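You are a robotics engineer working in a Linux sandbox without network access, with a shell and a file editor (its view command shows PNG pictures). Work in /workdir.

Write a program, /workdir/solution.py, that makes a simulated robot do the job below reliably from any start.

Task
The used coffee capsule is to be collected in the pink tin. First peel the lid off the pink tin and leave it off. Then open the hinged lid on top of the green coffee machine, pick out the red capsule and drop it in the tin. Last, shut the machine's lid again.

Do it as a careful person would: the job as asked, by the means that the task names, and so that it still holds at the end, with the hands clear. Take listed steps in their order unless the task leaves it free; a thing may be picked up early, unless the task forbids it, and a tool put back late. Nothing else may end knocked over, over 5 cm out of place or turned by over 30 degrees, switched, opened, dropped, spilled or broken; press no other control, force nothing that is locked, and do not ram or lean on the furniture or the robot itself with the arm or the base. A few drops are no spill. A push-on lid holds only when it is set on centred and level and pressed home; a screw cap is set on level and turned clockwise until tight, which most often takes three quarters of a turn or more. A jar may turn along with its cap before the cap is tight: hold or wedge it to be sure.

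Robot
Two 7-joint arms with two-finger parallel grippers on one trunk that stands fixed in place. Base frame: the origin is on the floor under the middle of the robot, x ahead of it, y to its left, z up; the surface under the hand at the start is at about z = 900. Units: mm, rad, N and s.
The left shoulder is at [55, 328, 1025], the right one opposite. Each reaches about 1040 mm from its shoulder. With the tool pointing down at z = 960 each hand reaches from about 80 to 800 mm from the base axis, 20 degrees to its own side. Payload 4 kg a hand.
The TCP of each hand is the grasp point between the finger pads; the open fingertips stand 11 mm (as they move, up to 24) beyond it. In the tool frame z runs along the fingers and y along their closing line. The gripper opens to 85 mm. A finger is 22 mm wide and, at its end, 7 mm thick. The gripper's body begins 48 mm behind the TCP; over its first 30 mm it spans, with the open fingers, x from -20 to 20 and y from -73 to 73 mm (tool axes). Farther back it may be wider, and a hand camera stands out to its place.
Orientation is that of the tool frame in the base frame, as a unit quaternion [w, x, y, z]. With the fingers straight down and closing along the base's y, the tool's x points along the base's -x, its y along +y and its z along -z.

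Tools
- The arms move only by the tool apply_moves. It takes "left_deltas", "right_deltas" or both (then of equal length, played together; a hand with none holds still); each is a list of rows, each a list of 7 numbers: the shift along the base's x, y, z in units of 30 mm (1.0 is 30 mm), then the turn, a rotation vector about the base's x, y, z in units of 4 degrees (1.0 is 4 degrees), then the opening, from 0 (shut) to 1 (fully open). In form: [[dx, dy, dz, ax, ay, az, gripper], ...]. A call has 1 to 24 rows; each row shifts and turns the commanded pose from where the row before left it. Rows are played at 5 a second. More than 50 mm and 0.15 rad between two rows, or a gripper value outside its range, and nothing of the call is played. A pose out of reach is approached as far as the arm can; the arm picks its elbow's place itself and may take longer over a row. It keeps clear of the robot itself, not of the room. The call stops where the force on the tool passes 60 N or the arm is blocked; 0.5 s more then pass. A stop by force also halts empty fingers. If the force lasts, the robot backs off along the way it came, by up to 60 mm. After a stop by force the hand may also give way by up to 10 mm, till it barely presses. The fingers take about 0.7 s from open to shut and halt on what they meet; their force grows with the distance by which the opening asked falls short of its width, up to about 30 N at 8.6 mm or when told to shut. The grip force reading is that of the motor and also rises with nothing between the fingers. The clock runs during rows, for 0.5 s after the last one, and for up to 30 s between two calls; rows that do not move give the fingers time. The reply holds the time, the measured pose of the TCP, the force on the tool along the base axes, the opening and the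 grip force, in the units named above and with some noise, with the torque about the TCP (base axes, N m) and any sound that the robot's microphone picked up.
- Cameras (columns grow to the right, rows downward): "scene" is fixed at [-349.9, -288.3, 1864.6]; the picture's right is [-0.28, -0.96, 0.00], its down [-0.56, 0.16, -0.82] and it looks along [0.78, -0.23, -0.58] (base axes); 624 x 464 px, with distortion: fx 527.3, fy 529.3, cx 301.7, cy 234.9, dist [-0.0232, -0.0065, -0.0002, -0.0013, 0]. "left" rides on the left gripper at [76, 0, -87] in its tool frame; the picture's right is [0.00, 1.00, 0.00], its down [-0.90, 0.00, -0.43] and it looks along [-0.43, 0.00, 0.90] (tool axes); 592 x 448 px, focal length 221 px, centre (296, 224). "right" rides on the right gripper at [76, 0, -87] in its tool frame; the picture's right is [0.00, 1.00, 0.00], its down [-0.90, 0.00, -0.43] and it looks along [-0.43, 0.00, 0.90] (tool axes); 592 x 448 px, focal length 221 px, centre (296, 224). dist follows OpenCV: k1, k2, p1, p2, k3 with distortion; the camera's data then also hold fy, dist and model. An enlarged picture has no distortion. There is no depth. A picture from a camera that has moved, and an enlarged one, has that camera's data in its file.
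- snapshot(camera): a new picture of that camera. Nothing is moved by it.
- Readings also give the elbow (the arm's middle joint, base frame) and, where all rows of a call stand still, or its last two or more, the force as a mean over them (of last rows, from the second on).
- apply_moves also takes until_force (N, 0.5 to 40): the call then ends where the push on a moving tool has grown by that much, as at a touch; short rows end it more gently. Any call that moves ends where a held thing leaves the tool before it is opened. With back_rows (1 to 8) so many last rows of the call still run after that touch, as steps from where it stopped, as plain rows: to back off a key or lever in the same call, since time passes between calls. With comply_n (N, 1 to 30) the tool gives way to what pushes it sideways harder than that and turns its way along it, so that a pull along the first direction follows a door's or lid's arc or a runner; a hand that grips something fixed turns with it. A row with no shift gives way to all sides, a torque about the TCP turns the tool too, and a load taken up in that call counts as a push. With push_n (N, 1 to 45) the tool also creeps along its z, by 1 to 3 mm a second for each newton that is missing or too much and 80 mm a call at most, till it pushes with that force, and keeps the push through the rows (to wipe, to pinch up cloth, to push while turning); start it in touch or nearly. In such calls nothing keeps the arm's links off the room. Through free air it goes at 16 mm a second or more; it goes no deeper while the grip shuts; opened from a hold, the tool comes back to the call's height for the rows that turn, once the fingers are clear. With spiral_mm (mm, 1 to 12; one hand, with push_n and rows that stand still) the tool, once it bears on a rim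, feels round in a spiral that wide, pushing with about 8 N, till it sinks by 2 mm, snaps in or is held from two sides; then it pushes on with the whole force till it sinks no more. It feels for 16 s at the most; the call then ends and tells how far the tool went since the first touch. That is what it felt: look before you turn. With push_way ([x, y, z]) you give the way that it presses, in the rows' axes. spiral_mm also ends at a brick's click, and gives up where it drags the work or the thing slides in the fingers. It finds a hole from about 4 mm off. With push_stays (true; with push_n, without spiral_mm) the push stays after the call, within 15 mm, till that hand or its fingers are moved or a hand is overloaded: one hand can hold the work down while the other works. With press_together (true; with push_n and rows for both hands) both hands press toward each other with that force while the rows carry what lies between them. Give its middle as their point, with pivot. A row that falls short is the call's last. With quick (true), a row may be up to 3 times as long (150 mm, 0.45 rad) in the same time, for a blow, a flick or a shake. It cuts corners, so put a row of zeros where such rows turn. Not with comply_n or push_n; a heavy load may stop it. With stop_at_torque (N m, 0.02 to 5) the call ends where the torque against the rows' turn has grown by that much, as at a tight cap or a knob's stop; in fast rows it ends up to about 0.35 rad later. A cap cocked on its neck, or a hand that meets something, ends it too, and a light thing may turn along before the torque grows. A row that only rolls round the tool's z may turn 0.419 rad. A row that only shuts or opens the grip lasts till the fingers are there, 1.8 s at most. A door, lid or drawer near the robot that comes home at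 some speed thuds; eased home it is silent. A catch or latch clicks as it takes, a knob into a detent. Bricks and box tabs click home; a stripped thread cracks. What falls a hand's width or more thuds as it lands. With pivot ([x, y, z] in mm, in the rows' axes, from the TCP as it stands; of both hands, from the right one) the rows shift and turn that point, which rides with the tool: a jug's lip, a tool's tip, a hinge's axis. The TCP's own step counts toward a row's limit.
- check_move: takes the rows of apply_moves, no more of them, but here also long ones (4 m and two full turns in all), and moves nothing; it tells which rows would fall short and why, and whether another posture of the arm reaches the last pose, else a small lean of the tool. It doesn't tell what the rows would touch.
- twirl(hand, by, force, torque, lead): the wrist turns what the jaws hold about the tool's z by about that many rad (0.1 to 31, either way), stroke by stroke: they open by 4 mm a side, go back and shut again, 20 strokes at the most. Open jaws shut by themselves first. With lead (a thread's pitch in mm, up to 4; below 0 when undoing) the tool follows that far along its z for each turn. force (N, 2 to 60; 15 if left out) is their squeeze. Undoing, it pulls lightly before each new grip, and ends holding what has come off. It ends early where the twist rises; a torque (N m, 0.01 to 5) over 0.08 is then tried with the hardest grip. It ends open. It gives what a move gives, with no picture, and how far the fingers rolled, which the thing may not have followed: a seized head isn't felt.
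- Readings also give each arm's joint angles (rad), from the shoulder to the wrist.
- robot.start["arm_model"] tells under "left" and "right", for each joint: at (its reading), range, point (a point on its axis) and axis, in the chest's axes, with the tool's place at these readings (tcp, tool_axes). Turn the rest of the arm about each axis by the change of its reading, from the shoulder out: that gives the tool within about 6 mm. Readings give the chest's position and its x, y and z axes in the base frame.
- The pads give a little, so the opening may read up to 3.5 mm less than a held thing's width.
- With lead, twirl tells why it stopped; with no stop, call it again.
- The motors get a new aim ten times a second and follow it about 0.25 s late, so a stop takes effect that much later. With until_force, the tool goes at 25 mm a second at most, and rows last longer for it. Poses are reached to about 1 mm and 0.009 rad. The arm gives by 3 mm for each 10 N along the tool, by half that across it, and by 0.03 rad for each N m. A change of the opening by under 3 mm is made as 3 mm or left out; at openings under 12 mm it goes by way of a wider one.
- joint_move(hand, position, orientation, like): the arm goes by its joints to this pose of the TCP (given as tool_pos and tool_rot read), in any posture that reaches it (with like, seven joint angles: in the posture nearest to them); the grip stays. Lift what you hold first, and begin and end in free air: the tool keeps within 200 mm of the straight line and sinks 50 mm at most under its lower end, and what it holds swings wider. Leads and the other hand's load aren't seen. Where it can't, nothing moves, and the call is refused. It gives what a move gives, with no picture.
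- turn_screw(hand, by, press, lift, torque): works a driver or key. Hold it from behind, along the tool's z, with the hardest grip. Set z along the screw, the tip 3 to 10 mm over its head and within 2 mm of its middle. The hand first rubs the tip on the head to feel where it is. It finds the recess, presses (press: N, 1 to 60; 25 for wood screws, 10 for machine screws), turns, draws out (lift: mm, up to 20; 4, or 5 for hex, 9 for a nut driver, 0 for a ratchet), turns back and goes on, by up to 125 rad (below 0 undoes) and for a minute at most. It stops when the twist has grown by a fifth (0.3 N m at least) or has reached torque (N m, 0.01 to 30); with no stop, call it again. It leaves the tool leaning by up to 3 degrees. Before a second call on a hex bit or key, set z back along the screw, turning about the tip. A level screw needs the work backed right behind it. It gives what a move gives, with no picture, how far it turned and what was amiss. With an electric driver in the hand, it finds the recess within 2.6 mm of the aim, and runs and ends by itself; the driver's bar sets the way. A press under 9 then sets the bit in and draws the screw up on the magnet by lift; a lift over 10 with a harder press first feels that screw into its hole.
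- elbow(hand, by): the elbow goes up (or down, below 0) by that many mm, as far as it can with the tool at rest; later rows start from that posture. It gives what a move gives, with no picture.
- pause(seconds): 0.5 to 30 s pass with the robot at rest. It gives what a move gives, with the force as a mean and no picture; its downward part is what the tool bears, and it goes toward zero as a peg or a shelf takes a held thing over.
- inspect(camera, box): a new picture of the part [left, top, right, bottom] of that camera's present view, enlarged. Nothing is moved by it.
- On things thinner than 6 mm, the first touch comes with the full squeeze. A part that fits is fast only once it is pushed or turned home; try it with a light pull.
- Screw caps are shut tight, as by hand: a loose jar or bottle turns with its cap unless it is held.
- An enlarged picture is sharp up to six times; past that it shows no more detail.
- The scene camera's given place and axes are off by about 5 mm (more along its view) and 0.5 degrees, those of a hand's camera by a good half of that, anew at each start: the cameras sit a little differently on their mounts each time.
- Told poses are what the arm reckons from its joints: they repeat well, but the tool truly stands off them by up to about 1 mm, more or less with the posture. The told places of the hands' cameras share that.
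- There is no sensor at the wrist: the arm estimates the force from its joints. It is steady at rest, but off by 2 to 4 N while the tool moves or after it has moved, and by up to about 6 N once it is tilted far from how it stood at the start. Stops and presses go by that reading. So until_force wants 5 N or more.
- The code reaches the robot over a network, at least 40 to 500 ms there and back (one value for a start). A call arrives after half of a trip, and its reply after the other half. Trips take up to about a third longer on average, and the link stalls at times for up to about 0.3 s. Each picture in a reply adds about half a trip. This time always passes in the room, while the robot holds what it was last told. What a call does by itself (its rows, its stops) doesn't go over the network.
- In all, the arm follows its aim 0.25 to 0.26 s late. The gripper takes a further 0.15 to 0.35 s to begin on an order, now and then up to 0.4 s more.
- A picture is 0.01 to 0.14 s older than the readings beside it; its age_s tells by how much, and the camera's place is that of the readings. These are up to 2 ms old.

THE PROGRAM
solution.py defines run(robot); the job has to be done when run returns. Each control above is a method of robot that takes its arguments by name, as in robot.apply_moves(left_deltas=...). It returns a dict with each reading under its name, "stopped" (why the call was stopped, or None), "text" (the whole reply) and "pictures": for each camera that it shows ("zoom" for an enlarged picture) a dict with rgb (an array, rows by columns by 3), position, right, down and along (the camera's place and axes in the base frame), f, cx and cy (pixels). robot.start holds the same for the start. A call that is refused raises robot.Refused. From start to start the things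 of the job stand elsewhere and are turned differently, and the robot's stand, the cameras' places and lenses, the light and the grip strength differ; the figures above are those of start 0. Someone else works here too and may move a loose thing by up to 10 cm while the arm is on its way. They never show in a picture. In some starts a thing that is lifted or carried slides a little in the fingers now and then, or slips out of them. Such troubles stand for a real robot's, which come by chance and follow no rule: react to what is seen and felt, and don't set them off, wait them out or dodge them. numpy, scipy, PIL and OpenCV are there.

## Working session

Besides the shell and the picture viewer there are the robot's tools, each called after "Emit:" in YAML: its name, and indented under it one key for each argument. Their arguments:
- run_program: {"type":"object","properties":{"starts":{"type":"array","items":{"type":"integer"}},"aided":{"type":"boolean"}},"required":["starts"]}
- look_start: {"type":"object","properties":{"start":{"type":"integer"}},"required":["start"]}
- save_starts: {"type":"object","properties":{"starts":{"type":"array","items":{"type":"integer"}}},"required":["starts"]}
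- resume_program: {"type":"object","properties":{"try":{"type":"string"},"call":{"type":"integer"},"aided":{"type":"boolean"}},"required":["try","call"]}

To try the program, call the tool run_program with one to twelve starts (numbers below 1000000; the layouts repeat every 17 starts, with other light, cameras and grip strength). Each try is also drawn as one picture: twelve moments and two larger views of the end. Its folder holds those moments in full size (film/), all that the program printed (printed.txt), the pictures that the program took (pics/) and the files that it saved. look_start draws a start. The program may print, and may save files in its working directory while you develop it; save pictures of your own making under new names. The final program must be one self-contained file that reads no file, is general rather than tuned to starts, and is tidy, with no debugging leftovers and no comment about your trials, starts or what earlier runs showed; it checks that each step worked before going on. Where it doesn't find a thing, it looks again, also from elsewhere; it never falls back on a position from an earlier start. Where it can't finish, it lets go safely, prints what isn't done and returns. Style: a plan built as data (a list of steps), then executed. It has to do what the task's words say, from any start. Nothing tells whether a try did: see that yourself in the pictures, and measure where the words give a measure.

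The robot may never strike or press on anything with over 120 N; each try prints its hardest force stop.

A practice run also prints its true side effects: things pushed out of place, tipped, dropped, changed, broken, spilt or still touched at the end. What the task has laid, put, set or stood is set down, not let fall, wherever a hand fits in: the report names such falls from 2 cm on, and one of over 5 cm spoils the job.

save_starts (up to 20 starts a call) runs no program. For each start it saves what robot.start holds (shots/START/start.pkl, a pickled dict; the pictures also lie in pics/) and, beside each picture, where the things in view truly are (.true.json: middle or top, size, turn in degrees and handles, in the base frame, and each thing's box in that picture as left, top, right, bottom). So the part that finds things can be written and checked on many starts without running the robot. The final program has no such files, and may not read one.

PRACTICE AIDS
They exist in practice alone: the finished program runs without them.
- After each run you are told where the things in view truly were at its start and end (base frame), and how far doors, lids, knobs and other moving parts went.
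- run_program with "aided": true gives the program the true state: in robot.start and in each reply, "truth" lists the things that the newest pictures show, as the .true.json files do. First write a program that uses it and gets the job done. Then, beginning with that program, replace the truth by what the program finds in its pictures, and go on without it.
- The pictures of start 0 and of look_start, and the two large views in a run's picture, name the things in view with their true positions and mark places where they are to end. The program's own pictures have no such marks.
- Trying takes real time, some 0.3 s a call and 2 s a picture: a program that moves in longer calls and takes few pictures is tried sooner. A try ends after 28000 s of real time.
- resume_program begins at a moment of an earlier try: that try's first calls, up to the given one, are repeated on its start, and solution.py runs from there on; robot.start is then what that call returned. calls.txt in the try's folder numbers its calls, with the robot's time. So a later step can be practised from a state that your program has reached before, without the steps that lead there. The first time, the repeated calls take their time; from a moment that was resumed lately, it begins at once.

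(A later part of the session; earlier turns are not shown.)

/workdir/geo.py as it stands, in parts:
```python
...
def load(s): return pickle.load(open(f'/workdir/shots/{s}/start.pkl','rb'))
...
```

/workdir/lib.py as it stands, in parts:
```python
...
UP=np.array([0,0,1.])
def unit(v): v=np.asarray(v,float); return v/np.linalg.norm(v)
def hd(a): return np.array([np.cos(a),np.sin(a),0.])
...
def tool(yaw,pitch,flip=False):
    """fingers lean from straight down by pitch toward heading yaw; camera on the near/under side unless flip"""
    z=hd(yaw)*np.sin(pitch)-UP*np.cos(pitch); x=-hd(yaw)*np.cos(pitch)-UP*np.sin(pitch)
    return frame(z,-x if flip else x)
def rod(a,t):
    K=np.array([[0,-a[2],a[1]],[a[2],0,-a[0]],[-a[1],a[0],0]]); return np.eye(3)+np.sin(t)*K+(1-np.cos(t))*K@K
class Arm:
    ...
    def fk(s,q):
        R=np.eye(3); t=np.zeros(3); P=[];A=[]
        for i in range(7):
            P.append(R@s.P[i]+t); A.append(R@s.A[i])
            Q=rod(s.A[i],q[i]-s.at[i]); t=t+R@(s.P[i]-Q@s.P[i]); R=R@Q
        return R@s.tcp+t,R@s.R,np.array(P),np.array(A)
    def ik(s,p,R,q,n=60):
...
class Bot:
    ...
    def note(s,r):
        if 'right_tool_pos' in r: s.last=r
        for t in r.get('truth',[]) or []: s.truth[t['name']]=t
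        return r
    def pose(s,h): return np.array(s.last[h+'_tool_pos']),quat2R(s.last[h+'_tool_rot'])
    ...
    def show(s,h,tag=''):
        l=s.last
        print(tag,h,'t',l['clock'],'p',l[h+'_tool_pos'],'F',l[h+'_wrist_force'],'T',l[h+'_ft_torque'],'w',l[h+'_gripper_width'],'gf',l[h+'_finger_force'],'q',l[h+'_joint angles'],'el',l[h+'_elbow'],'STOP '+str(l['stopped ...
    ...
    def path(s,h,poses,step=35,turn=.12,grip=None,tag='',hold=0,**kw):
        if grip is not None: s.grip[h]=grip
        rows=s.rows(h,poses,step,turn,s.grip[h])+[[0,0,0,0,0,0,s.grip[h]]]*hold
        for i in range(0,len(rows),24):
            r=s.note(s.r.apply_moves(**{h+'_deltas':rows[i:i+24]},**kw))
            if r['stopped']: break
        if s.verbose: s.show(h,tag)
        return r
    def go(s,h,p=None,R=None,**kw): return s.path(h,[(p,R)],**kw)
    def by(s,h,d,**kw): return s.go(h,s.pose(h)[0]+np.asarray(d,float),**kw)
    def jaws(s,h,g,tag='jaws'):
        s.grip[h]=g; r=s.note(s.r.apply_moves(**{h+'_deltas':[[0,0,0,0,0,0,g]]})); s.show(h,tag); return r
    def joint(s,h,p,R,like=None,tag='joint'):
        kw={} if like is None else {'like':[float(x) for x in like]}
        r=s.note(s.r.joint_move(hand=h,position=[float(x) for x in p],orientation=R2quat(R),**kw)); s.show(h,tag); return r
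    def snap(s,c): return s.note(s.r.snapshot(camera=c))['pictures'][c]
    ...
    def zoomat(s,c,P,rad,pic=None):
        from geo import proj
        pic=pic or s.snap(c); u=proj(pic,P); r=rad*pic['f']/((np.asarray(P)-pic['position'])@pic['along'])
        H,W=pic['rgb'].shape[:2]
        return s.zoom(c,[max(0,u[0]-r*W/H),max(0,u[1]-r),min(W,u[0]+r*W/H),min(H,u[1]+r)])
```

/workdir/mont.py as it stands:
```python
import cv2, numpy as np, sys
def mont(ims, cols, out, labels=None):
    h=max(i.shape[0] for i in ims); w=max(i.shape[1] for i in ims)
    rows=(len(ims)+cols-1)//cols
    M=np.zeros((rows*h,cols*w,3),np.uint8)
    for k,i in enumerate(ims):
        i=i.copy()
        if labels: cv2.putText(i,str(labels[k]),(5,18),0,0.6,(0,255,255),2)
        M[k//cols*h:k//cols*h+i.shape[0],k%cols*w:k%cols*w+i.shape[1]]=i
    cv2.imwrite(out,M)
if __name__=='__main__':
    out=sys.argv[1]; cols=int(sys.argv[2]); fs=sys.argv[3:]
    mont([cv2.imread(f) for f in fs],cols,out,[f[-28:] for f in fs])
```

```bash
cd /workdir; cat > post.py <<'E'
from geo import *
from lib import *
np.set_printoptions(precision=2,suppress=True,linewidth=200)
def fam(arm,p,R,n=150):
    rng=np.random.default_rng(0); out=[]
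    for _ in range(n):
        q=arm.ik(np.array(p,float),R,rng.uniform(arm.lim[:,0],arm.lim[:,1]))
        if q is None: continue
        el=arm.fk(q)[2][3]; mg=np.minimum(q-arm.lim[:,0],arm.lim[:,1]-q).min()
        out.append((q,el,mg))
    best={}
    for q,el,mg in out:
        k=(q[1]>0,abs(q[2])>1.57,q[5]>0)
        sc=el[2]/300+min(mg,.6)*2
        if k not in best or sc>best[k][0]: best[k]=(sc,q,el,mg)
    for k in sorted(best): print('   ',best[k][1],best[k][2].round(),round(best[k][3],2))
if __name__=='__main__':
  for s,K,yaw in[(16,np.array([723,-475,1103.]),np.radians(-47)),(4,np.array([211,-882,1103.]),np.radians(-92))]:
    arm=Arm(load(s),'right')
    for flip in(False,True):
        for name,p,pit in[('knob',K,80),('open',K+hd(yaw)*128+UP*170,80),('caps',K+hd(yaw)*60,25)]:
            print(s,flip,name); fam(arm,p,tool(yaw,np.radians(pit),flip),80)
E
python3 post.py; python3 -c "
from geo import *
for s in range(17): d=load(s); print(s,d['left_joint angles'],d['left_elbow'],d['right_elbow'])"
```

```text
16 False knob
    [-2.66 -1.91 -0.47  1.73  1.18 -1.26 -0.02] [ 409. -143.  882.] 0.29
    [-2.27 -1.22 -1.52  1.72 -1.39  0.18 -2.97] [ 306.  -17. 1162.] 0.09
    [-2.3  -0.99 -1.82  1.72 -1.73 -0.15 -2.44] [ 287.  -57. 1251.] 0.61
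    [-2.28 -1.07 -1.7   1.72  0.72  0.05  1.32] [ 293.  -39. 1221.] 0.77
    [-0.26  0.7  -0.67  1.73 -1.1  -1.38 -2.22] [ 319. -405. 1348.] 0.66
    [0.28 0.59 0.17 1.75 1.83 0.95 0.75] [ 288. -270. 1373.] 0.78
    [ 0.93  1.23  1.65  1.77  1.76 -0.18  0.17] [ 306.  -17. 1162.] 0.76
    [ 0.93  1.27  1.7   1.77 -1.45  0.24 -2.93] [ 311.  -14. 1145.] 0.12
16 False open
    [ 2.74 -1.42  0.75  1.16  0.08 -1.69 -0.76] [ 445. -486. 1094.] 0.32
    [ 2.52 -1.01  1.56  1.17  2.42  1.48  1.81] [ 355. -525. 1254.] 0.53
    [ 2.61 -0.75  2.14  1.17 -1.13 -1.18 -1.55] [ 310. -460. 1338.] 0.45
    [ 2.56 -0.81  1.96  1.17  2.12  1.26  1.64] [ 320. -483. 1319.] 0.49
    [-0.08  0.59 -0.09  1.14 -1.61 -0.81 -1.62] [ 292. -353. 1375.] 1.11
    [0.21 0.6  0.46 1.15 1.2  0.6  1.59] [ 297. -286. 1370.] 1.12
    [ 0.54  1.12  1.87  1.17  1.98 -0.6  -0.08] [ 395. -146. 1202.] 1.07
    [-0.52  1.16 -1.85  1.12  2.69  1.6   1.98] [ 386. -533. 1197.] 0.36
16 False caps
    [ 2.74 -1.08  1.45  0.47 -1.34 -1.79 -0.83] [ 403. -462. 1230.] 0.26
    [ 2.74 -1.06  1.54  0.47  1.71  1.76  2.31] [ 399. -461. 1237.] 0.28
    [ 2.76 -0.95  2.09  0.47 -1.97 -1.62 -0.81] [ 381. -442. 1274.] 0.29
    [ 2.75 -0.98  1.95  0.47  1.31  1.65  2.32] [ 385. -449. 1265.] 0.31
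    [-0.21  0.88 -0.29  0.43 -2.62 -1.52 -0.7 ] [ 373. -403. 1296.] 0.4
    [-0.08  0.86  0.33  0.45 -0.02  1.48  2.57] [ 378. -361. 1298.] 0.42
    [-0.34  1.07 -1.64  0.42 -1.37 -1.78 -0.83] [ 402. -462. 1232.] 0.27
    [-0.34  1.06 -1.6   0.41  1.73  1.77  2.31] [ 400. -461. 1235.] 0.28
16 True knob
    [ 2.87 -1.86  0.69  1.76  0.51 -2.01  2.48] [ 451. -434.  908.] 0.03
    [-2.27 -1.23 -1.5   1.72 -1.42  0.19  0.19] [ 307.  -16. 1158.] 0.79
    [-2.31 -0.98 -1.83  1.72 -1.7  -0.16  0.68] [ 287.  -59. 1254.] 0.75
    [-2.28 -1.05 -1.73  1.72  1.07  0.07 -2.15] [ 291.  -43. 1229.] 0.77
    [ 0.09  0.6  -0.12  1.74 -1.25 -1.09  0.8 ] [ 296. -315. 1373.] 0.79
    [ 0.16  0.59 -0.01  1.74  1.87  1.04 -2.36] [ 293. -298. 1374.] 0.69
    [ 0.93  1.23  1.65  1.77  1.76 -0.19 -2.97] [ 307.  -17. 1160.] 0.08
    [ 0.94  1.18  1.6   1.77 -1.29  0.13  0.11] [ 302.  -22. 1178.] 0.76
16 True open
    [ 2.76 -1.44  0.69  1.16  0.14 -1.68  2.42] [ 449. -478. 1086.] 0.29
    [ 2.53 -1.06  1.47  1.17  2.5   1.52 -1.28] [ 364. -530. 1237.] 0.52
    [ 2.63 -0.72  2.2   1.17 -1.17 -1.14  1.58] [ 307. -452. 1344.] 0.43
    [ 2.57 -0.8   1.98  1.17  2.11  1.25 -1.51] [ 318. -481. 1321.] 0.49
    [ 0.24  0.61  0.53  1.16 -1.99 -0.57  1.61] [ 298. -277. 1368.] 1.06
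    [ 0.14  0.59  0.32  1.15  1.29  0.66 -1.58] [ 294. -303. 1373.] 1.12
    [-0.22  1.49 -2.67  1.13  0.4  -1.65  2.57] [ 465. -440. 1060.] 0.38
    [ 0.56  0.99  1.63  1.17 -0.76  0.45 -0.27] [ 367. -152. 1252.] 1.14
16 True caps
    [ 2.74 -1.06  1.51  0.47 -1.41 -1.77  2.31] [ 400. -462. 1235.] 0.27
    [ 2.9  -1.23  0.42  0.45  2.93  1.99 -0.63] [ 446. -419. 1168.] 0.06
    [ 2.98 -0.86 -3.02  0.44 -2.99 -1.48  2.56] [ 377. -364. 1300.] 0.03
    [ 2.78 -0.93  2.25  0.47  1.04  1.58 -0.78] [ 377. -434. 1282.] 0.28
    [ 0.02  0.9   0.84  0.46  2.68 -1.51  2.68] [ 391. -329. 1284.] 0.37
    [-0.08  0.86  0.33  0.45 -0.02  1.48 -0.57] [ 378. -361. 1299.] 0.42
    [-0.33  1.08 -1.7   0.42 -1.31 -1.79  2.31] [ 404. -463. 1228.] 0.25
    [ 0.1   1.05  1.72  0.47 -1.28  1.69 -0.32] [ 427. -305. 1230.] 0.35
4 False knob
    [ 1.19 -1.13  1.42  2.3  -0.68 -1.91 -1.84] [ -69. -686. 1209.] 0.13
    [ 1.19 -1.11  1.44  2.3   2.45  1.89  1.29] [ -69. -682. 1216.] 0.15
    [ 1.49 -0.4   2.39  2.3  -0.76 -1.15 -2.56] [  63. -491. 1414.] 0.23
    [ 1.78 -0.33  2.78  2.29  2.43  1.03  0.44] [ 105. -458. 1423.] 0.24
    [-1.63  0.45 -0.82  2.26 -0.83 -1.21 -2.5 ] [  42. -508. 1406.] 0.28
    [-0.98  0.32  0.01  2.27  2.38  0.96  0.37] [ 128. -442. 1425.] 0.26
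    [-0.01  0.88  1.61  2.3   0.27 -0.62  2.05] [ 387. -345. 1289.] 0.23
    [-0.01  0.95  1.67  2.3  -2.76  0.65 -1.24] [ 405. -346. 1265.] 0.23
4 False open
    [ 1.07 -0.87  1.4   1.67 -0.92 -1.31 -1.46] [ -82. -613. 1302.] 0.73
    [ 1.14 -1.04  1.21  1.67  2.36  1.5   1.84] [ -83. -661. 1243.] 0.55
    [ 1.34 -0.32  2.37  1.67 -1.18 -0.62 -1.89] [  47. -460. 1425.] 0.68
    [ 1.54 -0.28  2.65  1.66  1.95  0.53  1.2 ] [  74. -445. 1430.] 0.4
    [-1.11  0.26  0.09  1.65 -1.25 -0.42 -2.02] [ 105. -431. 1431.] 0.88
    [-1.17  0.26  0.    1.64  1.88  0.44  1.15] [  98. -434. 1431.] 0.89
    [-1.97  0.97 -1.81  1.62 -0.83 -1.42 -1.37] [ -85. -641. 1269.] 0.62
    [-1.99  0.88 -1.71  1.62  2.24  1.33  1.7 ] [ -83. -618. 1297.] 0.71
4 False caps
    [ 1.28 -1.05  1.26  1.18 -1.59 -1.8  -0.97] [ -34. -679. 1241.] 0.24
    [ 1.25 -0.96  1.4   1.18  1.42  1.68  2.19] [ -37. -658. 1270.] 0.36
    [ 1.42 -0.55  2.37  1.17 -2.52 -1.19 -0.63] [  45. -546. 1386.] 0.54
    [ 1.26 -0.73  1.85  1.18  1.02  1.39  2.3 ] [ -12. -597. 1343.] 0.65
    [-0.67  0.66  1.23  1.18  2.46 -1.25  0.14] [ 261. -502. 1352.] 0.6
    [-1.79  0.7  -1.15  1.13  0.94  1.36  2.33] [  -6. -588. 1351.] 0.68
    [-0.64  0.97  1.84  1.18  1.9  -1.6   0.37] [ 334. -550. 1257.] 0.44
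    [-0.64  0.98  1.85  1.18 -1.24  1.6  -2.77] [ 334. -551. 1256.] 0.28
4 True knob
    [ 1.23 -1.25  1.32  2.3  -0.61 -2.01  1.45] [ -64. -708. 1162.] 0.03
    [ 1.17 -0.96  1.56  2.3   2.39  1.75 -2.01] [ -62. -650. 1270.] 0.23
    [ 2.64 -0.39 -2.43  2.26 -0.52 -0.77  0.05] [ 211. -395. 1413.] 0.27
    [ 1.73 -0.34  2.71  2.29  2.42  1.04 -2.68] [  99. -463. 1423.] 0.24
    [-1.12  0.32 -0.16  2.27 -0.77 -1.    0.42] [ 113. -452. 1424.] 0.26
    [-1.65  0.46 -0.86  2.25  2.31  1.23 -2.48] [  37. -513. 1403.] 0.28
    [-0.02  1.06  1.77  2.3   0.55 -0.71 -1.47] [ 430. -352. 1224.] 0.23
    [-0.01  0.96  1.68  2.3  -2.74  0.65  1.88] [ 408. -347. 1261.] 0.23
4 True open
    [ 1.33 -1.33  0.86  1.67 -0.46 -1.77  2.2 ] [ -29. -727. 1132.] 0.27
    [ 1.08 -0.9   1.36  1.67  2.25  1.35 -1.43] [ -84. -622. 1292.] 0.7
    [ 2.47 -0.34 -2.37  1.63 -1.04 -0.17  0.77] [ 184. -407. 1420.] 0.58
    [ 1.16 -0.41  2.06  1.67  1.99  0.76 -1.8 ] [   9. -486. 1413.] 0.86
    [-0.44  0.37  1.03  1.67 -0.94 -0.13  0.59] [ 199. -404. 1415.] 0.86
    [-1.71  0.35 -0.73  1.62  1.93  0.66 -1.85] [  34. -468. 1422.] 0.91
    [-0.51  1.29  2.31  1.67  1.09 -1.15 -2.45] [ 407. -542. 1136.] 0.6
    [-2.    0.87 -1.7   1.62  2.24  1.32 -1.45] [ -83. -615. 1300.] 0.72
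4 True caps
    [ 1.25 -0.96  1.41  1.18 -1.74 -1.67  2.18] [ -37. -656. 1273.] 0.37
    [ 2.44 -0.93 -1.41  1.13 -1.18  1.55  0.35] [ 329. -541. 1271.] 0.5
    [ 2.06 -0.49 -2.73  1.14  3.02 -1.11  2.97] [ 170. -500. 1394.] 0.03
    [ 1.34 -0.6   2.18  1.18  0.77  1.25 -0.71] [  22. -562. 1375.] 0.79
    [-1.78  0.69 -1.12  1.13 -2.22 -1.35  2.34] [  -3. -585. 1354.] 0.7
    [-0.92  0.5   0.62  1.17 -0.23  1.12 -0.13] [ 180. -499. 1391.] 0.92
    [-1.83  0.92 -1.62  1.13 -1.8  -1.62  2.2 ] [ -36. -646. 1286.] 0.42
    [-0.63  0.96  1.82  1.18 -1.21  1.58  0.36] [ 332. -547. 1262.] 0.46
0 [-1.894, -0.344, -1.368, 1.569, -0.337, 1.639, -2.628] [97.2, 186.9, 1419.0] [47.7, -363.1, 1444.1]
1 [-1.871, -0.286, -1.424, 1.567, -0.284, 1.614, -2.702] [87.0, 206.9, 1427.2] [49.0, -363.0, 1443.9]
2 [-1.894, -0.344, -1.368, 1.567, -0.337, 1.641, -2.628] [96.9, 187.0, 1418.9] [91.0, -198.1, 1423.1]
3 [-1.878, -0.304, -1.405, 1.567, -0.3, 1.62, -2.679] [90.0, 201.0, 1424.0] [84.9, -357.1, 1443.9]
4 [-1.857, -0.25, -1.461, 1.569, -0.25, 1.599, -2.749] [81.1, 221.2, 1430.8] [51.0, -359.0, 1444.1]
5 [-1.878, -0.304, -1.41, 1.569, -0.3, 1.621, -2.681] [90.0, 201.0, 1424.0] [62.1, -379.9, 1443.1]
6 [-1.894, -0.342, -1.368, 1.567, -0.337, 1.639, -2.628] [97.2, 186.9, 1418.9] [91.0, -198.1, 1423.0]
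7 [-1.115, 0.611, -1.922, 1.569, 0.581, 1.77, 2.395] [151.9, 549.0, 1373.0] [93.9, -193.0, 1421.0]
8 [-1.203, 0.482, -1.81, 1.569, 0.471, 1.682, 2.56] [116.0, 511.9, 1401.1] [117.0, -513.0, 1400.0]
9 [-1.203, 0.482, -1.81, 1.567, 0.471, 1.682, 2.56] [115.9, 511.9, 1401.1] [118.0, -514.0, 1399.0]
10 [-1.203, 0.482, -1.812, 1.567, 0.471, 1.682, 2.56] [116.1, 511.9, 1401.0] [117.9, -514.1, 1398.8]
11 [-1.894, -0.344, -1.368, 1.567, -0.337, 1.639, -2.628] [97.1, 187.2, 1419.1] [91.2, -198.0, 1422.8]
12 [-1.204, 0.482, -1.81, 1.567, 0.471, 1.682, 2.56] [115.9, 512.0, 1400.2] [117.9, -513.8, 1399.0]
13 [-1.203, 0.483, -1.812, 1.566, 0.468, 1.686, 2.56] [116.0, 512.1, 1399.7] [68.1, -358.9, 1444.9]
14 [-1.203, 0.482, -1.81, 1.567, 0.471, 1.682, 2.56] [116.0, 512.0, 1400.9] [118.0, -513.9, 1399.0]
15 [-1.203, 0.482, -1.812, 1.567, 0.471, 1.682, 2.56] [116.1, 511.8, 1400.0] [118.0, -513.9, 1399.0]
16 [-1.114, 0.611, -1.922, 1.569, 0.583, 1.77, 2.395] [152.1, 549.1, 1373.0] [93.9, -191.9, 1421.0]
```

```bash
cd /workdir; cat > solution.py <<'E'
import sys; sys.path.insert(0,'/workdir')
from lib import *
def run(robot):
    b=Bot(robot); m=b.truth['capsule lid']; K=np.array(m['handles'][0]); H=np.array(m['pivot'])
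    u=unit((H-K)*[1,1,0]); yaw=np.arctan2(u[1],u[0]); ax=np.cross(UP,u)
    tin=np.array(b.truth['lid']['centre'])
    R=tool(np.radians(-62),0)
    r=b.joint('right',tin+[0,0,130],R,like=[-.4,.2,0,1.6,0,1.3,1.6]); print(r['text'])
    b.go('right',[tin[0],tin[1],1045],R)
    b.go('right',[tin[0],tin[1],1014],R,step=5,until_force=8)
    b.jaws('right',0)
    b.note(robot.pause(seconds=.5)); b.show('right')
    for i in range(3):
        b.by('right',[0,0,4],step=2,hold=2)
    p=b.snap('scene'); b.zoomat('scene',tin-[0,0,40],100,p)
    b.by('right',[0,0,-12],step=2,hold=2)
    b.jaws('right',1)
    b.by('right',[0,0,130])
    R=tool(yaw,np.radians(80))
    b.go('right',K-u*80,R)
    b.go('right',K-u*8,R,step=10,grip=.6,until_force=8)
    b.jaws('right',0)
    b.snap('right')
    p0=b.pose('right')[0]
    for a in range(10,100,10):
        a=min(a,92)
        b.path('right',[(H+rod(ax,np.radians(x))@(K-H)+(p0-K),R) for x in np.linspace(a-10,a,4)[1:]],hold=2,tag=str(a))
    b.snap('right')
    b.jaws('right',.6)
    b.by('right',-u*80)
    b.snap('right')
    print(b.truth['capsule lid'])
    b.go('right',K-u*10+UP*70,tool(yaw,np.radians(25)),grip=1)
    b.zoomat('right',K+u*70,70)
    print(b.truth)
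    p=b.snap('scene'); b.zoomat('scene',K+u*70+UP*50,130,p)
E
```

```text
(no output)
```

Emit:
run_program:
  starts: [16]
  aided: true

```text
start 16: the program ran to its end; ended at 68 s after 35 calls; force stops 0; side effects: none; picture: runs/005_start16/film.png
truly, at the start (base frame, mm): tea tin middle [350.0, -464.0, 956.0], turned 118.0 degrees; capsule lid middle [777.0, -532.0, 1113.0], turned to -0.0 degrees (shut 0.0, open 95.0); lid middle [350.0, -464.0, 1007.0], turned 118.0 degrees; waste knob middle [518.0, 229.0, 908.0], turned to -0.0 degrees (shut 0.0, open 70.0)
truly, at the end (base frame, mm): tea tin middle [349.0, -463.0, 956.0], turned 118.0 degrees; capsule lid middle [811.0, -569.0, 1193.0], turned to 92.0 degrees (shut 0.0, open 95.0);  coffee capsule middle [787.0, -543.0, 1085.0], turned -90.0 degrees; small cup button middle [872.0, -616.0, 1130.0], slid to -0.0 (shut 0.0, open 2.0); large cup button middle [854.0, -633.0, 1130.0], slid to -0.0 (shut 0.0, open 2.0); coffee machine middle [835.0, -595.0, 1014.0], turned -137.0 degrees; kitchen roll middle [917.0, -437.0, 1040.0], turned -90.0 degrees; cup stand middle [739.0, -492.0, 920.0], turned -137.0 degrees; charger cord middle [964.0, -504.0, 1079.0]; waste knob middle [518.0, 229.0, 908.0], turned to -0.0 degrees (shut 0.0, open 70.0); small white pot middle [761.0, -562.0, 1445.0], turned -90.0 degrees; sweetener box middle [816.0, -559.0, 1451.0], turned -165.0 degrees; frother lid middle [739.0, -770.0, 1080.0], turned -152.0 degrees; kitchen roll holder middle [917.0, -437.0, 1064.0], turned -104.0 degrees; honey jar middle [713.0, -615.0, 1471.0], turned -145.0 degrees; small cream jug middle [868.0, -540.0, 1455.0], turned -118.0 degrees
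truly, parts that move: capsule lid turns from 0 (shut) to 95 (open) degrees: -0 at the start, -0 to 92 on the way, 92 at the end; waste knob turns from 0 (shut) to 70 (open) degrees: -0 at the start, -0 to -0 on the way, -0 at the end; large cup button slides from 0 (shut) to 2 (open) mm: -0 at the start, -0 to -0 on the way, -0 at the end; frother button slides from 0 (shut) to 2 (open) mm: -0 at the start, -0 to -0 on the way, -0 at the end; small cup button slides from 0 (shut) to 2 (open) mm: -0 at the start, -0 to -0 on the way, -0 at the end
 74.0, 262.0], 'yaw': -91.0, 'tilt': 0, 'foot_top_z': [900.0, 1162.0]}, 'frother button': {'name': 'frother button', 'centre': [716.0, -725.0, 954.0], 'handles': [[715.0, -723.0, 954.0]], 'moves': 'slides', 'axis': [0.47, -0.88, 0.0], 'now': -0.0, 'shut_open': [0.0, 2.0]}, 'frother lid': {'name': 'frother lid', 'centre': [739.0, -770.0, 1080.0], 'size': [76.0, 76.0, 28.0], 'yaw': -152.0, 'tilt': 0, 'foot_top_z': [1066.0, 1094.0], 'handles': [[739.0, -770.0, 1087.0]]}, 'water tank': {'name': 'water tank', 'centre': [912.0, -677.0, 1005.0], 'size': [88.0, 49.0, 175.0], 'yaw': -137.0, 'tilt': 0, 'foot_top_z': [918.0, 1093.0]}, 'small white pot': {'name': 'small white pot', 'centre': [761.0, -562.0, 1445.0], 'size': [35.0, 35.0, 24.0], 'yaw': -90.0, 'tilt': 0, 'foot_top_z': [1433.0, 1457.0]}, 'milk frother': {'name': 'milk frother', 'centre': [720.0, -780.0, 992.0], 'size': [141.0, 97.0, 145.0], 'yaw': -152.0, 'tilt': 0, 'foot_top_z': [920.0, 1065.0], 'handles': [[667.0, -808.0, 1008.0]]}, 'frother base': {'name': 'frother base', 'centre': [739.0, -770.0, 912.0], 'size': [109.0, 109.0, 25.0], 'yaw': -90.0, 'tilt': 0, 'foot_top_z': [900.0, 925.0]}, 'sweetener box': {'name': 'sweetener box', 'centre': [816.0, -559.0, 1451.0], 'size':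 [40.0, 32.0, 36.0], 'yaw': -165.0, 'tilt': 0, 'foot_top_z': [1433.0, 1469.0]}, 'small cream jug': {'name': 'small cream jug', 'centre': [868.0, -540.0, 1455.0], 'size': [48.0, 37.0, 44.0], 'yaw': -118.0, 'tilt': 0, 'foot_top_z': [1433.0, 1477.0]}, 'honey jar': {'name': 'honey jar', 'centre': [713.0, -615.0, 1471.0], 'size': [80.0, 80.0, 76.0], 'yaw': -145.0, 'tilt': 0, 'foot_top_z': [1433.0, 1509.0]}, 'ristretto coffee capsule': {'name': 'ristretto coffee capsule', 'centre': [816.0, -559.0, 1482.0], 'size': [34.0, 34.0, 26.0], 'yaw': -90.0, 'tilt': 0, 'foot_top_z': [1469.0, 1495.0]}, 'tea box': {'name': 'tea box', 'centre': [809.0, -647.0, 1536.0], 'size': [64.0, 112.0, 69.0], 'yaw': -164.0, 'tilt': 0, 'foot_top_z': [1502.0, 1571.0]}, 'honey jar lid': {'name': 'honey jar lid', 'centre': [713.0, -615.0, 1506.0], 'size': [78.0, 77.0, 13.0], 'yaw': -145.0, 'tilt': 0, 'foot_top_z': [1499.0, 1512.0]}, 'ground coffee box': {'name': 'ground coffee box', 'centre': [878.0, -608.0, 1509.0], 'size': [76.0, 80.0, 152.0], 'yaw': -165.0, 'tilt': 0, 'foot_top_z': [1433.0, 1585.0]}, ' coffee capsule': {'name': ' coffee capsule', 'centre': [787.0, -543.0, 1085.0], 'size': [34.0, 34.0, 26.0], 'yaw': -90.0, 'tilt': 0, 'foot_top_z': [1072.0, 1098.0]}}
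```

```bash
cd /workdir; cut -c1-260 runs/005_start16/printed.txt; python3 mont.py v/a.png 3 $(ls runs/005_start16/pics/*.png | grep -v 000_)
```

```text
joint right t 15.6 p [349.8, -464.3, 1137.6] F [0.9, 0.5, 1.2] T [-0.17, 0.13, -0.07] w 85.3 gf 0.1 q [-1.173, 0.044, -0.763, 1.534, 0.028, 1.576, 2.47] el [59.2, -346.0, 1445.1] 
clock: 15.6
left_tool_pos: [373.9, 335.1, 1129.3]
left_tool_rot: [0.001, 0.0, 1.0, 0.0]
left_wrist_force: [0.0, 0.6, -1.2]
left_ft_torque: [-0.03, -0.09, 0.02]
left_gripper_width: 85.3
left_finger_force: 0.2
left_joint angles: [-1.114, 0.611, -1.922, 1.569, 0.583, 1.77, 2.395]
left_elbow: [152.1, 549.1, 1373.0]
right_tool_pos: [349.8, -464.3, 1137.6]
right_tool_rot: [0.0, 0.515, 0.857, 0.001]
right_wrist_force: [0.9, 0.5, 1.2]
right_ft_torque: [-0.17, 0.13, -0.07]
right_gripper_width: 85.3
right_finger_force: 0.1
right_joint angles: [-1.173, 0.044, -0.763, 1.534, 0.028, 1.576, 2.47]
right_elbow: [59.2, -346.0, 1445.1]
chest position: [0.0, 0.0, 1024.9]
chest axes: [[1.0, 0.0, 0.0], [0.0, 1.0, 0.0], [0.0, 0.0, 1.0]]
 right t 17.0 p [350.2, -463.4, 1044.7] F [-0.5, 0.7, 0.2] T [-0.17, 0.01, 0.15] w 85.3 gf 0.1 q [-1.131, 0.087, -0.752, 1.799, 0.065, 1.279, 2.424] el [67.0, -361.8, 1444.0] 
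 right t 19.2 p [350.1, -463.8, 1013.1] F [0.9, 0.8, 0.2] T [-0.11, 0.11, 0.09] w 85.3 gf 0.1 q [-1.11, 0.122, -0.747, 1.878, 0.093, 1.178, 2.391] el [74.2, -374.9, 1443.2] 
jaws right t 21.1 p [350.1, -464.7, 1013.6] F [1.8, 0.2, 2.5] T [-0.2, 0.13, 0.13] w 81.7 gf 35.8 q [-1.119, 0.117, -0.744, 1.88, 0.082, 1.175, 2.407] el [72.9, -373.1, 1442.9] 
 right t 22.4 p [350.0, -464.6, 1013.6] F [1.8, 0.2, 2.6] T [-0.2, 0.13, 0.12] w 81.7 gf 35.6 q [-1.119, 0.117, -0.744, 1.88, 0.082, 1.175, 2.407] el [72.9, -373.1, 1442.9] 
 right t 24.0 p [349.7, -464.3, 1016.7] F [0.7, 0.3, -3.4] T [-0.04, 0.09, 0.07] w 81.7 gf 35.0 q [-1.121, 0.115, -0.744, 1.871, 0.077, 1.189, 2.412] el [72.9, -373.1, 1442.9] 
 right t 25.6 p [350.3, -464.8, 1021.3] F [1.9, 0.6, -1.4] T [-0.12, 0.34, 0.07] w 81.7 gf 35.7 q [-1.121, 0.112, -0.742, 1.857, 0.073, 1.204, 2.416] el [71.8, -371.0, 1442.8] 
 right t 27.2 p [350.4, -464.5, 1025.4] F [1.8, -0.9, -3.0] T [0.1, 0.29, 0.1] w 81.7 gf 35.5 q [-1.122, 0.106, -0.74, 1.848, 0.07, 1.216, 2.421] el [71.1, -369.9, 1444.1] 
 right t 30.5 p [349.8, -464.3, 1013.8] F [0.7, 1.4, 0.6] T [-0.1, 0.2, 0.04] w 81.7 gf 35.8 q [-1.114, 0.119, -0.738, 1.876, 0.08, 1.178, 2.407] el [74.0, -374.0, 1443.1] 
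jaws right t 31.9 p [349.8, -464.3, 1013.8] F [0.9, 1.0, 0.5] T [-0.06, 0.18, 0.05] w 85.3 gf 0.1 q [-1.114, 0.119, -0.738, 1.876, 0.08, 1.178, 2.407] el [74.0, -374.0, 1443.1] 
 right t 33.5 p [350.2, -464.5, 1143.4] F [2.2, -0.1, -0.2] T [0.03, 0.45, 0.06] w 85.3 gf 0.1 q [-1.119, 0.038, -0.7, 1.518, 0.019, 1.592, 2.478] el [59.0, -344.1, 1445.0] 
 right t 36.7 p [668.6, -416.2, 1103.7] F [2.0, 3.2, 2.7] T [0.01, 0.56, -0.66] w 85.3 gf 0.1 q [0.021, 0.574, -0.442, 1.855, 1.85, 1.372, 0.796] el [285.9, -331.1, 1380.1] 
 right t 40.3 p [716.8, -469.7, 1101.9] F [2.0, 2.2, 1.8] T [0.14, 0.45, -0.47] w 51.1 gf 0.0 q [-0.089, 0.63, -0.408, 1.752, 1.958, 1.25, 0.84] el [304.1, -358.1, 1366.2] 
jaws right t 42.4 p [717.2, -469.2, 1101.7] F [2.4, 3.8, 1.8] T [0.08, 0.5, -0.66] w 23.8 gf 35.3 q [-0.089, 0.63, -0.408, 1.751, 1.957, 1.246, 0.848] el [304.1, -358.1, 1366.2] 
10 right t 44.7 p [715.7, -467.2, 1126.3] F [2.0, 4.2, -2.0] T [-0.03, 0.26, -0.41] w 23.8 gf 35.7 q [-0.091, 0.585, -0.414, 1.73, 1.92, 1.223, 0.906] el [289.0, -357.1, 1376.9] 
20 right t 46.5 p [717.3, -468.9, 1152.7] F [5.3, 3.1, -0.6] T [-0.1, 0.42, -0.43] w 23.8 gf 36.1 q [-0.093, 0.55, -0.417, 1.684, 1.873, 1.203, 0.984] el [275.8, -355.9, 1384.9] 
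30 right t 48.3 p [721.6, -473.4, 1175.9] F [2.5, 6.4, -1.3] T [-0.12, 0.35, -0.6] w 23.8 gf 35.5 q [-0.106, 0.522, -0.417, 1.641, 1.843, 1.169, 1.052] el [266.0, -358.1, 1391.0] 
40 right t 50.1 p [728.8, -481.2, 1198.6] F [5.0, 3.7, -3.7] T [-0.15, 0.2, -0.49] w 23.8 gf 35.7 q [-0.122, 0.503, -0.415, 1.581, 1.808, 1.129, 1.134] el [257.9, -360.0, 1395.2] 
50 right t 51.9 p [738.5, -492.0, 1219.4] F [4.3, 5.5, -2.0] T [-0.04, 0.43, -0.63] w 23.8 gf 35.6 q [-0.141, 0.497, -0.41, 1.52, 1.785, 1.093, 1.21] el [256.0, -364.0, 1395.9] 
60 right t 53.6 p [750.0, -505.5, 1236.8] F [3.2, 4.3, -4.2] T [-0.08, 0.17, -0.22] w 23.8 gf 35.9 q [-0.175, 0.51, -0.433, 1.449, 1.775, 1.077, 1.272] el [259.0, -371.0, 1393.0] 
70 right t 55.5 p [764.2, -519.8, 1250.9] F [5.2, 2.3, -4.1] T [0.08, 0.53, -0.32] w 23.8 gf 35.8 q [-0.194, 0.525, -0.429, 1.365, 1.742, 1.038, 1.358] el [263.8, -376.1, 1390.0] 
80 right t 57.2 p [780.9, -536.9, 1261.7] F [4.2, 2.1, -9.5] T [0.32, 0.35, -0.21] w 23.8 gf 35.4 q [-0.213, 0.555, -0.424, 1.276, 1.714, 1.004, 1.433] el [273.0, -382.0, 1384.1] 
90 right t 59.0 p [797.1, -554.6, 1267.6] F [1.9, 2.5, -15.3] T [-0.08, 0.39, -0.22] w 23.8 gf 35.7 q [-0.227, 0.588, -0.414, 1.206, 1.712, 0.969, 1.475] el [284.2, -387.8, 1375.9] 
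jaws right t 61.6 p [794.3, -553.6, 1274.8] F [0.1, 3.1, 0.0] T [-0.22, 0.2, -0.31] w 51.5 gf 0.0 q [-0.225, 0.579, -0.412, 1.208, 1.717, 0.969, 1.468] el [280.9, -387.1, 1378.1] 
 right t 63.0 p [739.5, -494.6, 1275.2] F [2.4, 3.3, 0.3] T [-0.23, 0.31, -0.62] w 51.5 gf 0.1 q [-0.147, 0.457, -0.421, 1.41, 1.712, 1.079, 1.361] el [239.9, -362.9, 1403.9] 
{'name': 'capsule lid', 'centre': [811.0, -569.0, 1193.0], 'handles': [[806.0, -563.0, 1272.0]], 'moves': 'turns', 'axis': [0.73, 0.68, 0.0], 'pivot': [820.0, -579.0, 1129.0], 'now': 92.0, 'shut_open': [0.0, 95.0]}
 right t 66.1 p [716.9, -468.2, 1172.3] F [1.4, 1.2, 0.3] T [-0.21, 0.27, -0.05] w 85.3 gf 0.1 q [-0.241, 0.77, -0.693, 0.487, 0.838, 1.677, 2.318] el [340.1, -406.2, 1330.0] 
{'tea tin': {'name': 'tea tin', 'centre': [349.0, -463.0, 956.0], 'size': [74.0, 74.0, 113.0], 'yaw': 118.0, 'tilt': 0, 'foot_top_z': [900.0, 1013.0]}, 'capsule lid': {'name': 'capsule lid', 'centre': [811.0, -569.0, 1193.0], 'handles': [[806.0, -563.0, 1272.0
```

View /workdir/v/a.png

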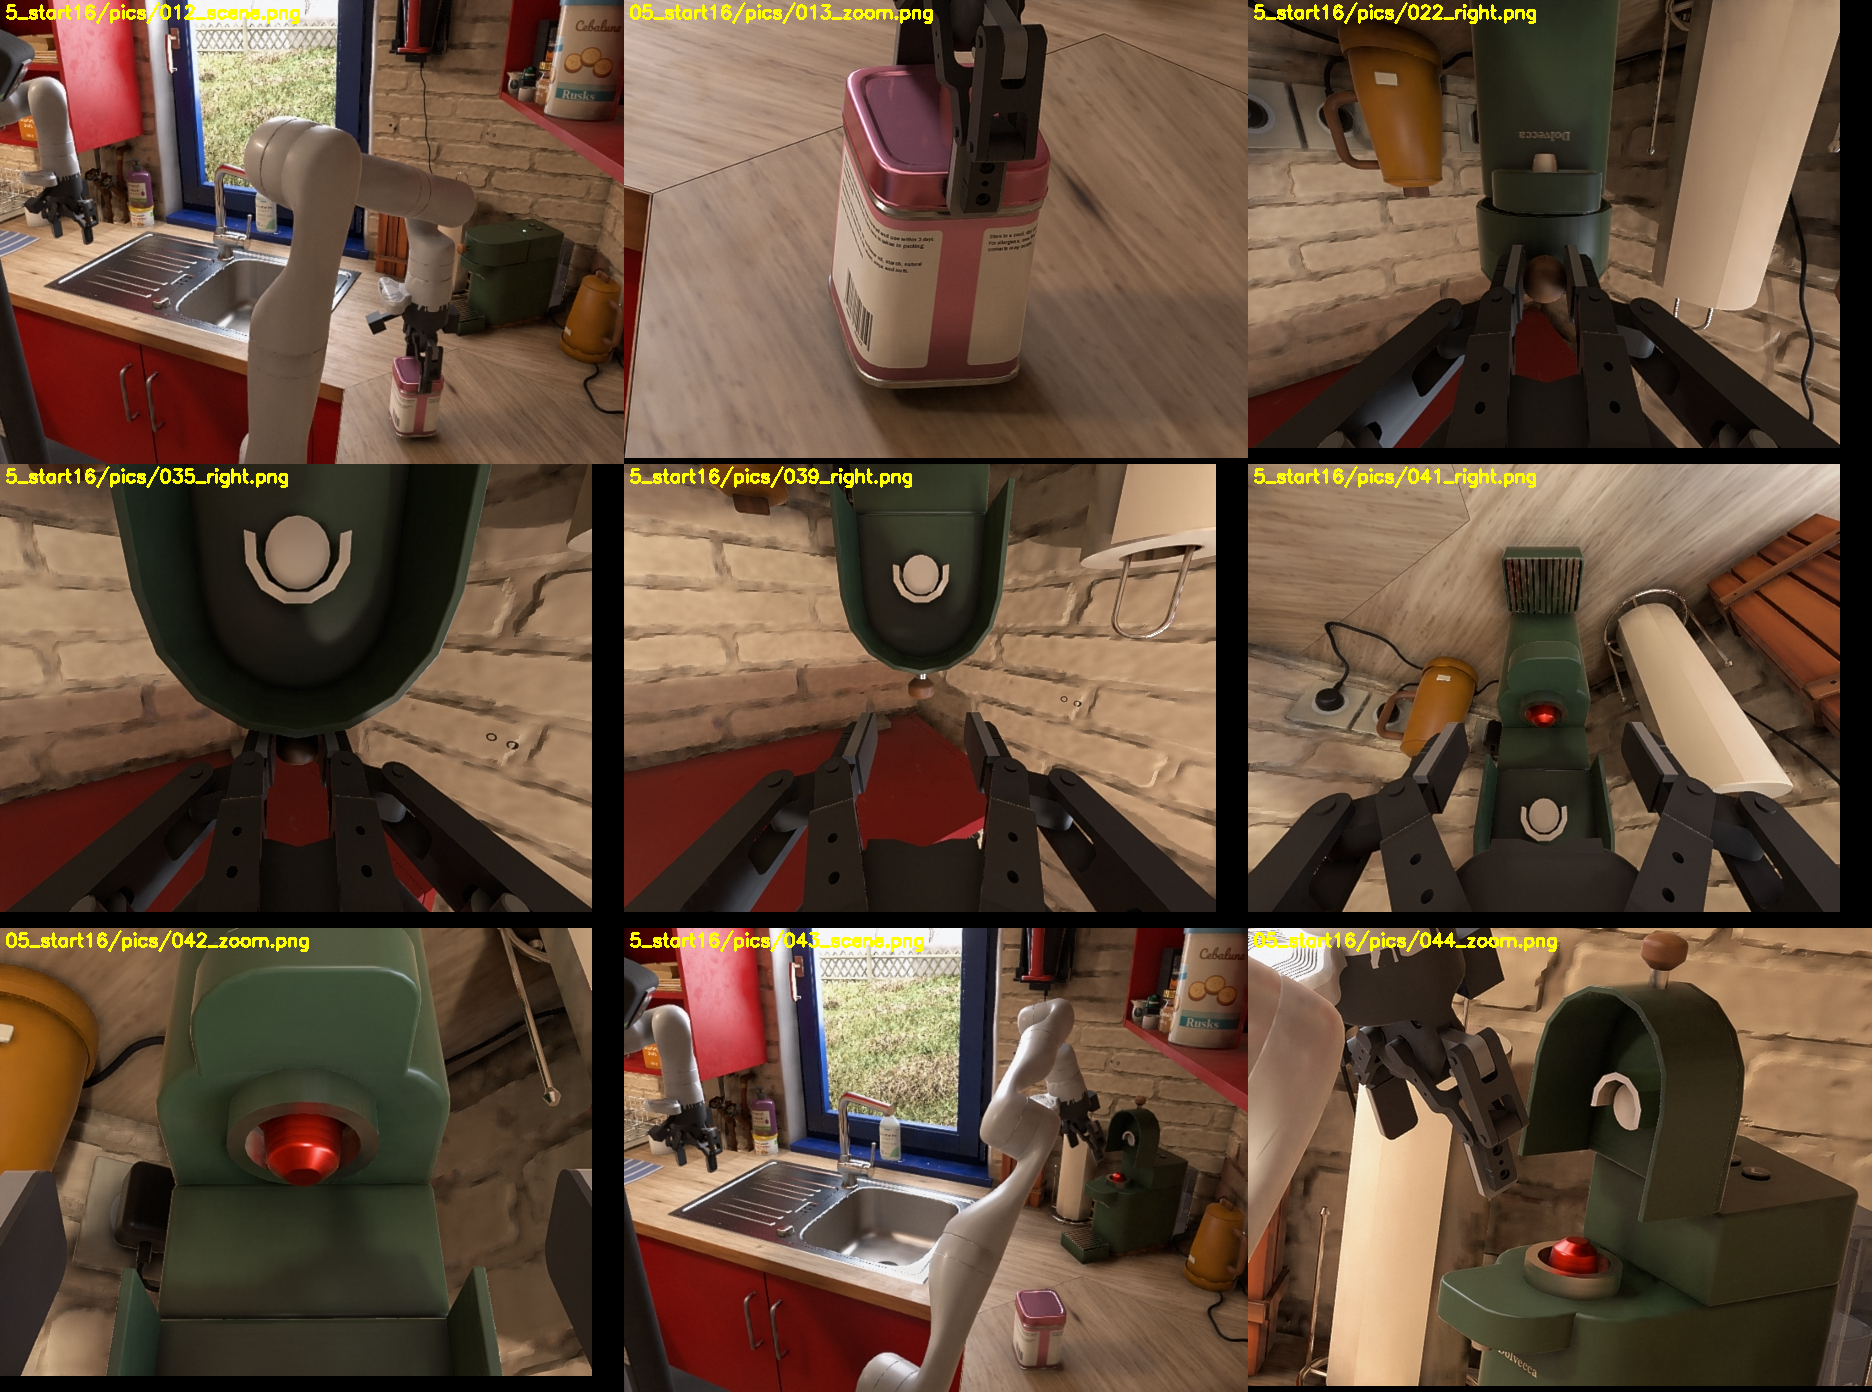

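```bash
cd /workdir; head -8 runs/005_start16/calls.txt; cat > solution.py <<'E'
import sys; sys.path.insert(0,'/workdir')
from lib import *
def run(robot):
    b=Bot(robot)
    tin=np.array([350,-464,0.]); a=np.radians(-62); d=hd(a)
    R=tool(a,np.radians(68),True)
    b.joint('left',tin-d*170+UP*1050,R,like=[1.1,1.0,0,.8,0,0,-1.6])
    b.snap('left')
    b.go('left',tin-d*15+UP*945-R[:,2]*70,R)
    b.snap('left')
    b.go('left',tin-d*15+UP*945,R,step=8,until_force=8)
    b.jaws('left',0)
    R=tool(np.radians(28),0)
    b.go('right',tin+UP*1100,R)
    b.go('right',tin+UP*1045,R)
    b.snap('right')
    b.go('right',tin+UP*1012,R,step=5,until_force=8)
    b.jaws('right',0)
    p=b.snap('scene'); b.zoomat('scene',tin+UP*990,150,p)
    for i in range(12):
        b.by('right',[0,0,2],step=2,hold=2); b.show('left')
    p=b.snap('scene'); b.zoomat('scene',tin+UP*990,150,p)
    print(b.truth['lid'],b.truth['tea tin'])
E
```

```text
1 15.6 s joint_move
2 17.0 s apply_moves
3 19.2 s apply_moves
4 21.1 s apply_moves
5 22.4 s pause
6 24.0 s apply_moves
7 25.6 s apply_moves
8 27.2 s apply_moves
```

Emit:
resume_program:
  try: "005_start16"
  call: 1
  aided: true

```text
start 16: the program ran to its end; ended at 66 s after 27 calls; force stops 0; side effects: tea tin is still touched; picture: runs/006_start16/film.png
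truly, at the start (base frame, mm): tea tin middle [350.0, -464.0, 956.0], turned 118.0 degrees; capsule lid middle [777.0, -532.0, 1113.0], turned to -0.0 degrees (shut 0.0, open 95.0); lid middle [350.0, -464.0, 1007.0], turned 118.0 degrees; waste knob middle [518.0, 229.0, 908.0], turned to -0.0 degrees (shut 0.0, open 70.0)
truly, at the end (base frame, mm): tea tin middle [351.0, -464.0, 956.0], turned 118.0 degrees; capsule lid middle [777.0, -532.0, 1113.0], turned to -0.0 degrees (shut 0.0, open 95.0); lid middle [351.0, -464.0, 1007.0], turned 118.0 degrees; teacup middle [174.0, -707.0, 931.0], turned -154.0 degrees; espresso cup middle [250.0, -831.0, 928.0], turned -144.0 degrees; cup stand middle [739.0, -492.0, 920.0], turned -137.0 degrees; saucer middle [27.0, -737.0, 910.0], turned -164.0 degrees; frother cord middle [588.0, -807.0, 909.0]
truly, parts that move: capsule lid turns from 0 (shut) to 95 (open) degrees: -0 at the start, -0 to -0 on the way, -0 at the end; waste knob turns from 0 (shut) to 70 (open) degrees: -0 at the start, -0 to -0 on the way, -0 at the end
1, -11.0, 1271.9] STOP stopped in row 3 (right hand): the held thing left the tool; the commanded pose is now the measured one
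 right t 57.8 p [349.5, -463.5, 1042.6] F [1.0, 1.6, -1.9] T [-0.2, 0.22, 0.09] w 0.0 gf 28.6 q [-1.388, 0.887, -1.995, 1.801, 0.798, 1.744, 3.002] el [105.1, -649.0, 1294.9] 
 left t 57.8 p [342.2, -450.3, 944.8] F [0.0, 4.5, 3.2] T [0.22, 0.05, -0.15] w 73.4 gf 36.0 q [1.553, 0.937, 0.457, 1.497, -0.089, -0.405, -0.323] el [72.1, -11.0, 1271.9] 
 right t 59.2 p [349.6, -463.3, 1044.5] F [0.3, 1.7, -1.1] T [-0.19, 0.1, 0.05] w 0.0 gf 28.5 q [-1.388, 0.883, -1.997, 1.796, 0.796, 1.747, 3.004] el [104.0, -649.1, 1296.0] 
 left t 59.2 p [342.2, -450.3, 944.8] F [0.2, 4.6, 3.2] T [0.2, 0.01, -0.13] w 73.4 gf 36.0 q [1.553, 0.937, 0.457, 1.497, -0.089, -0.405, -0.323] el [72.1, -11.0, 1271.9] 
 right t 60.6 p [349.7, -463.5, 1046.7] F [0.6, 1.9, -0.7] T [-0.27, 0.14, 0.07] w 0.0 gf 28.8 q [-1.388, 0.881, -1.998, 1.791, 0.794, 1.751, 3.005] el [104.0, -648.0, 1297.1] 
 left t 60.6 p [342.2, -450.3, 944.8] F [0.2, 4.5, 3.3] T [0.21, 0.04, -0.14] w 73.4 gf 35.7 q [1.553, 0.937, 0.457, 1.497, -0.089, -0.405, -0.323] el [72.1, -11.0, 1271.9] 
 right t 62.0 p [349.4, -463.4, 1048.6] F [-0.3, 1.3, -0.2] T [-0.25, 0.01, 0.08] w 0.0 gf 28.9 q [-1.388, 0.88, -2.002, 1.785, 0.791, 1.756, 3.007] el [104.0, -647.9, 1298.0] 
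 left t 62.0 p [342.2, -450.3, 944.8] F [0.2, 4.5, 3.4] T [0.21, 0.03, -0.11] w 73.4 gf 35.9 q [1.553, 0.937, 0.457, 1.497, -0.089, -0.405, -0.323] el [72.1, -11.0, 1271.9] 
 right t 63.4 p [349.5, -463.3, 1050.8] F [1.6, 2.4, 0.8] T [-0.39, 0.34, 0.12] w 0.0 gf 28.7 q [-1.388, 0.876, -2.004, 1.78, 0.789, 1.759, 3.009] el [104.1, -647.0, 1297.9] 
 left t 63.4 p [342.2, -450.3, 944.8] F [0.2, 4.5, 3.2] T [0.21, 0.03, -0.12] w 73.4 gf 35.7 q [1.553, 0.937, 0.457, 1.497, -0.089, -0.405, -0.323] el [72.1, -11.0, 1271.9] 
 right t 64.8 p [349.6, -463.4, 1052.6] F [2.1, 2.4, 0.0] T [-0.39, 0.37, 0.1] w 0.0 gf 28.7 q [-1.388, 0.874, -2.005, 1.775, 0.787, 1.765, 3.011] el [104.0, -645.9, 1299.0] 
 left t 64.8 p [342.2, -450.3, 944.8] F [0.1, 4.5, 3.2] T [0.19, 0.02, -0.12] w 73.4 gf 35.4 q [1.553, 0.937, 0.457, 1.497, -0.089, -0.405, -0.323] el [72.1, -11.0, 1271.9] 
{'name': 'lid', 'centre': [351.0, -464.0, 1007.0], 'size': [82.0, 82.0, 18.0], 'yaw': 118.0, 'tilt': 0, 'foot_top_z': [998.0, 1016.0]} {'name': 'tea tin', 'centre': [351.0, -464.0, 956.0], 'size': [74.0, 74.0, 113.0], 'yaw': 118.0, 'tilt': 0, 'foot_top_z': [900.0, 1013.0]}
```

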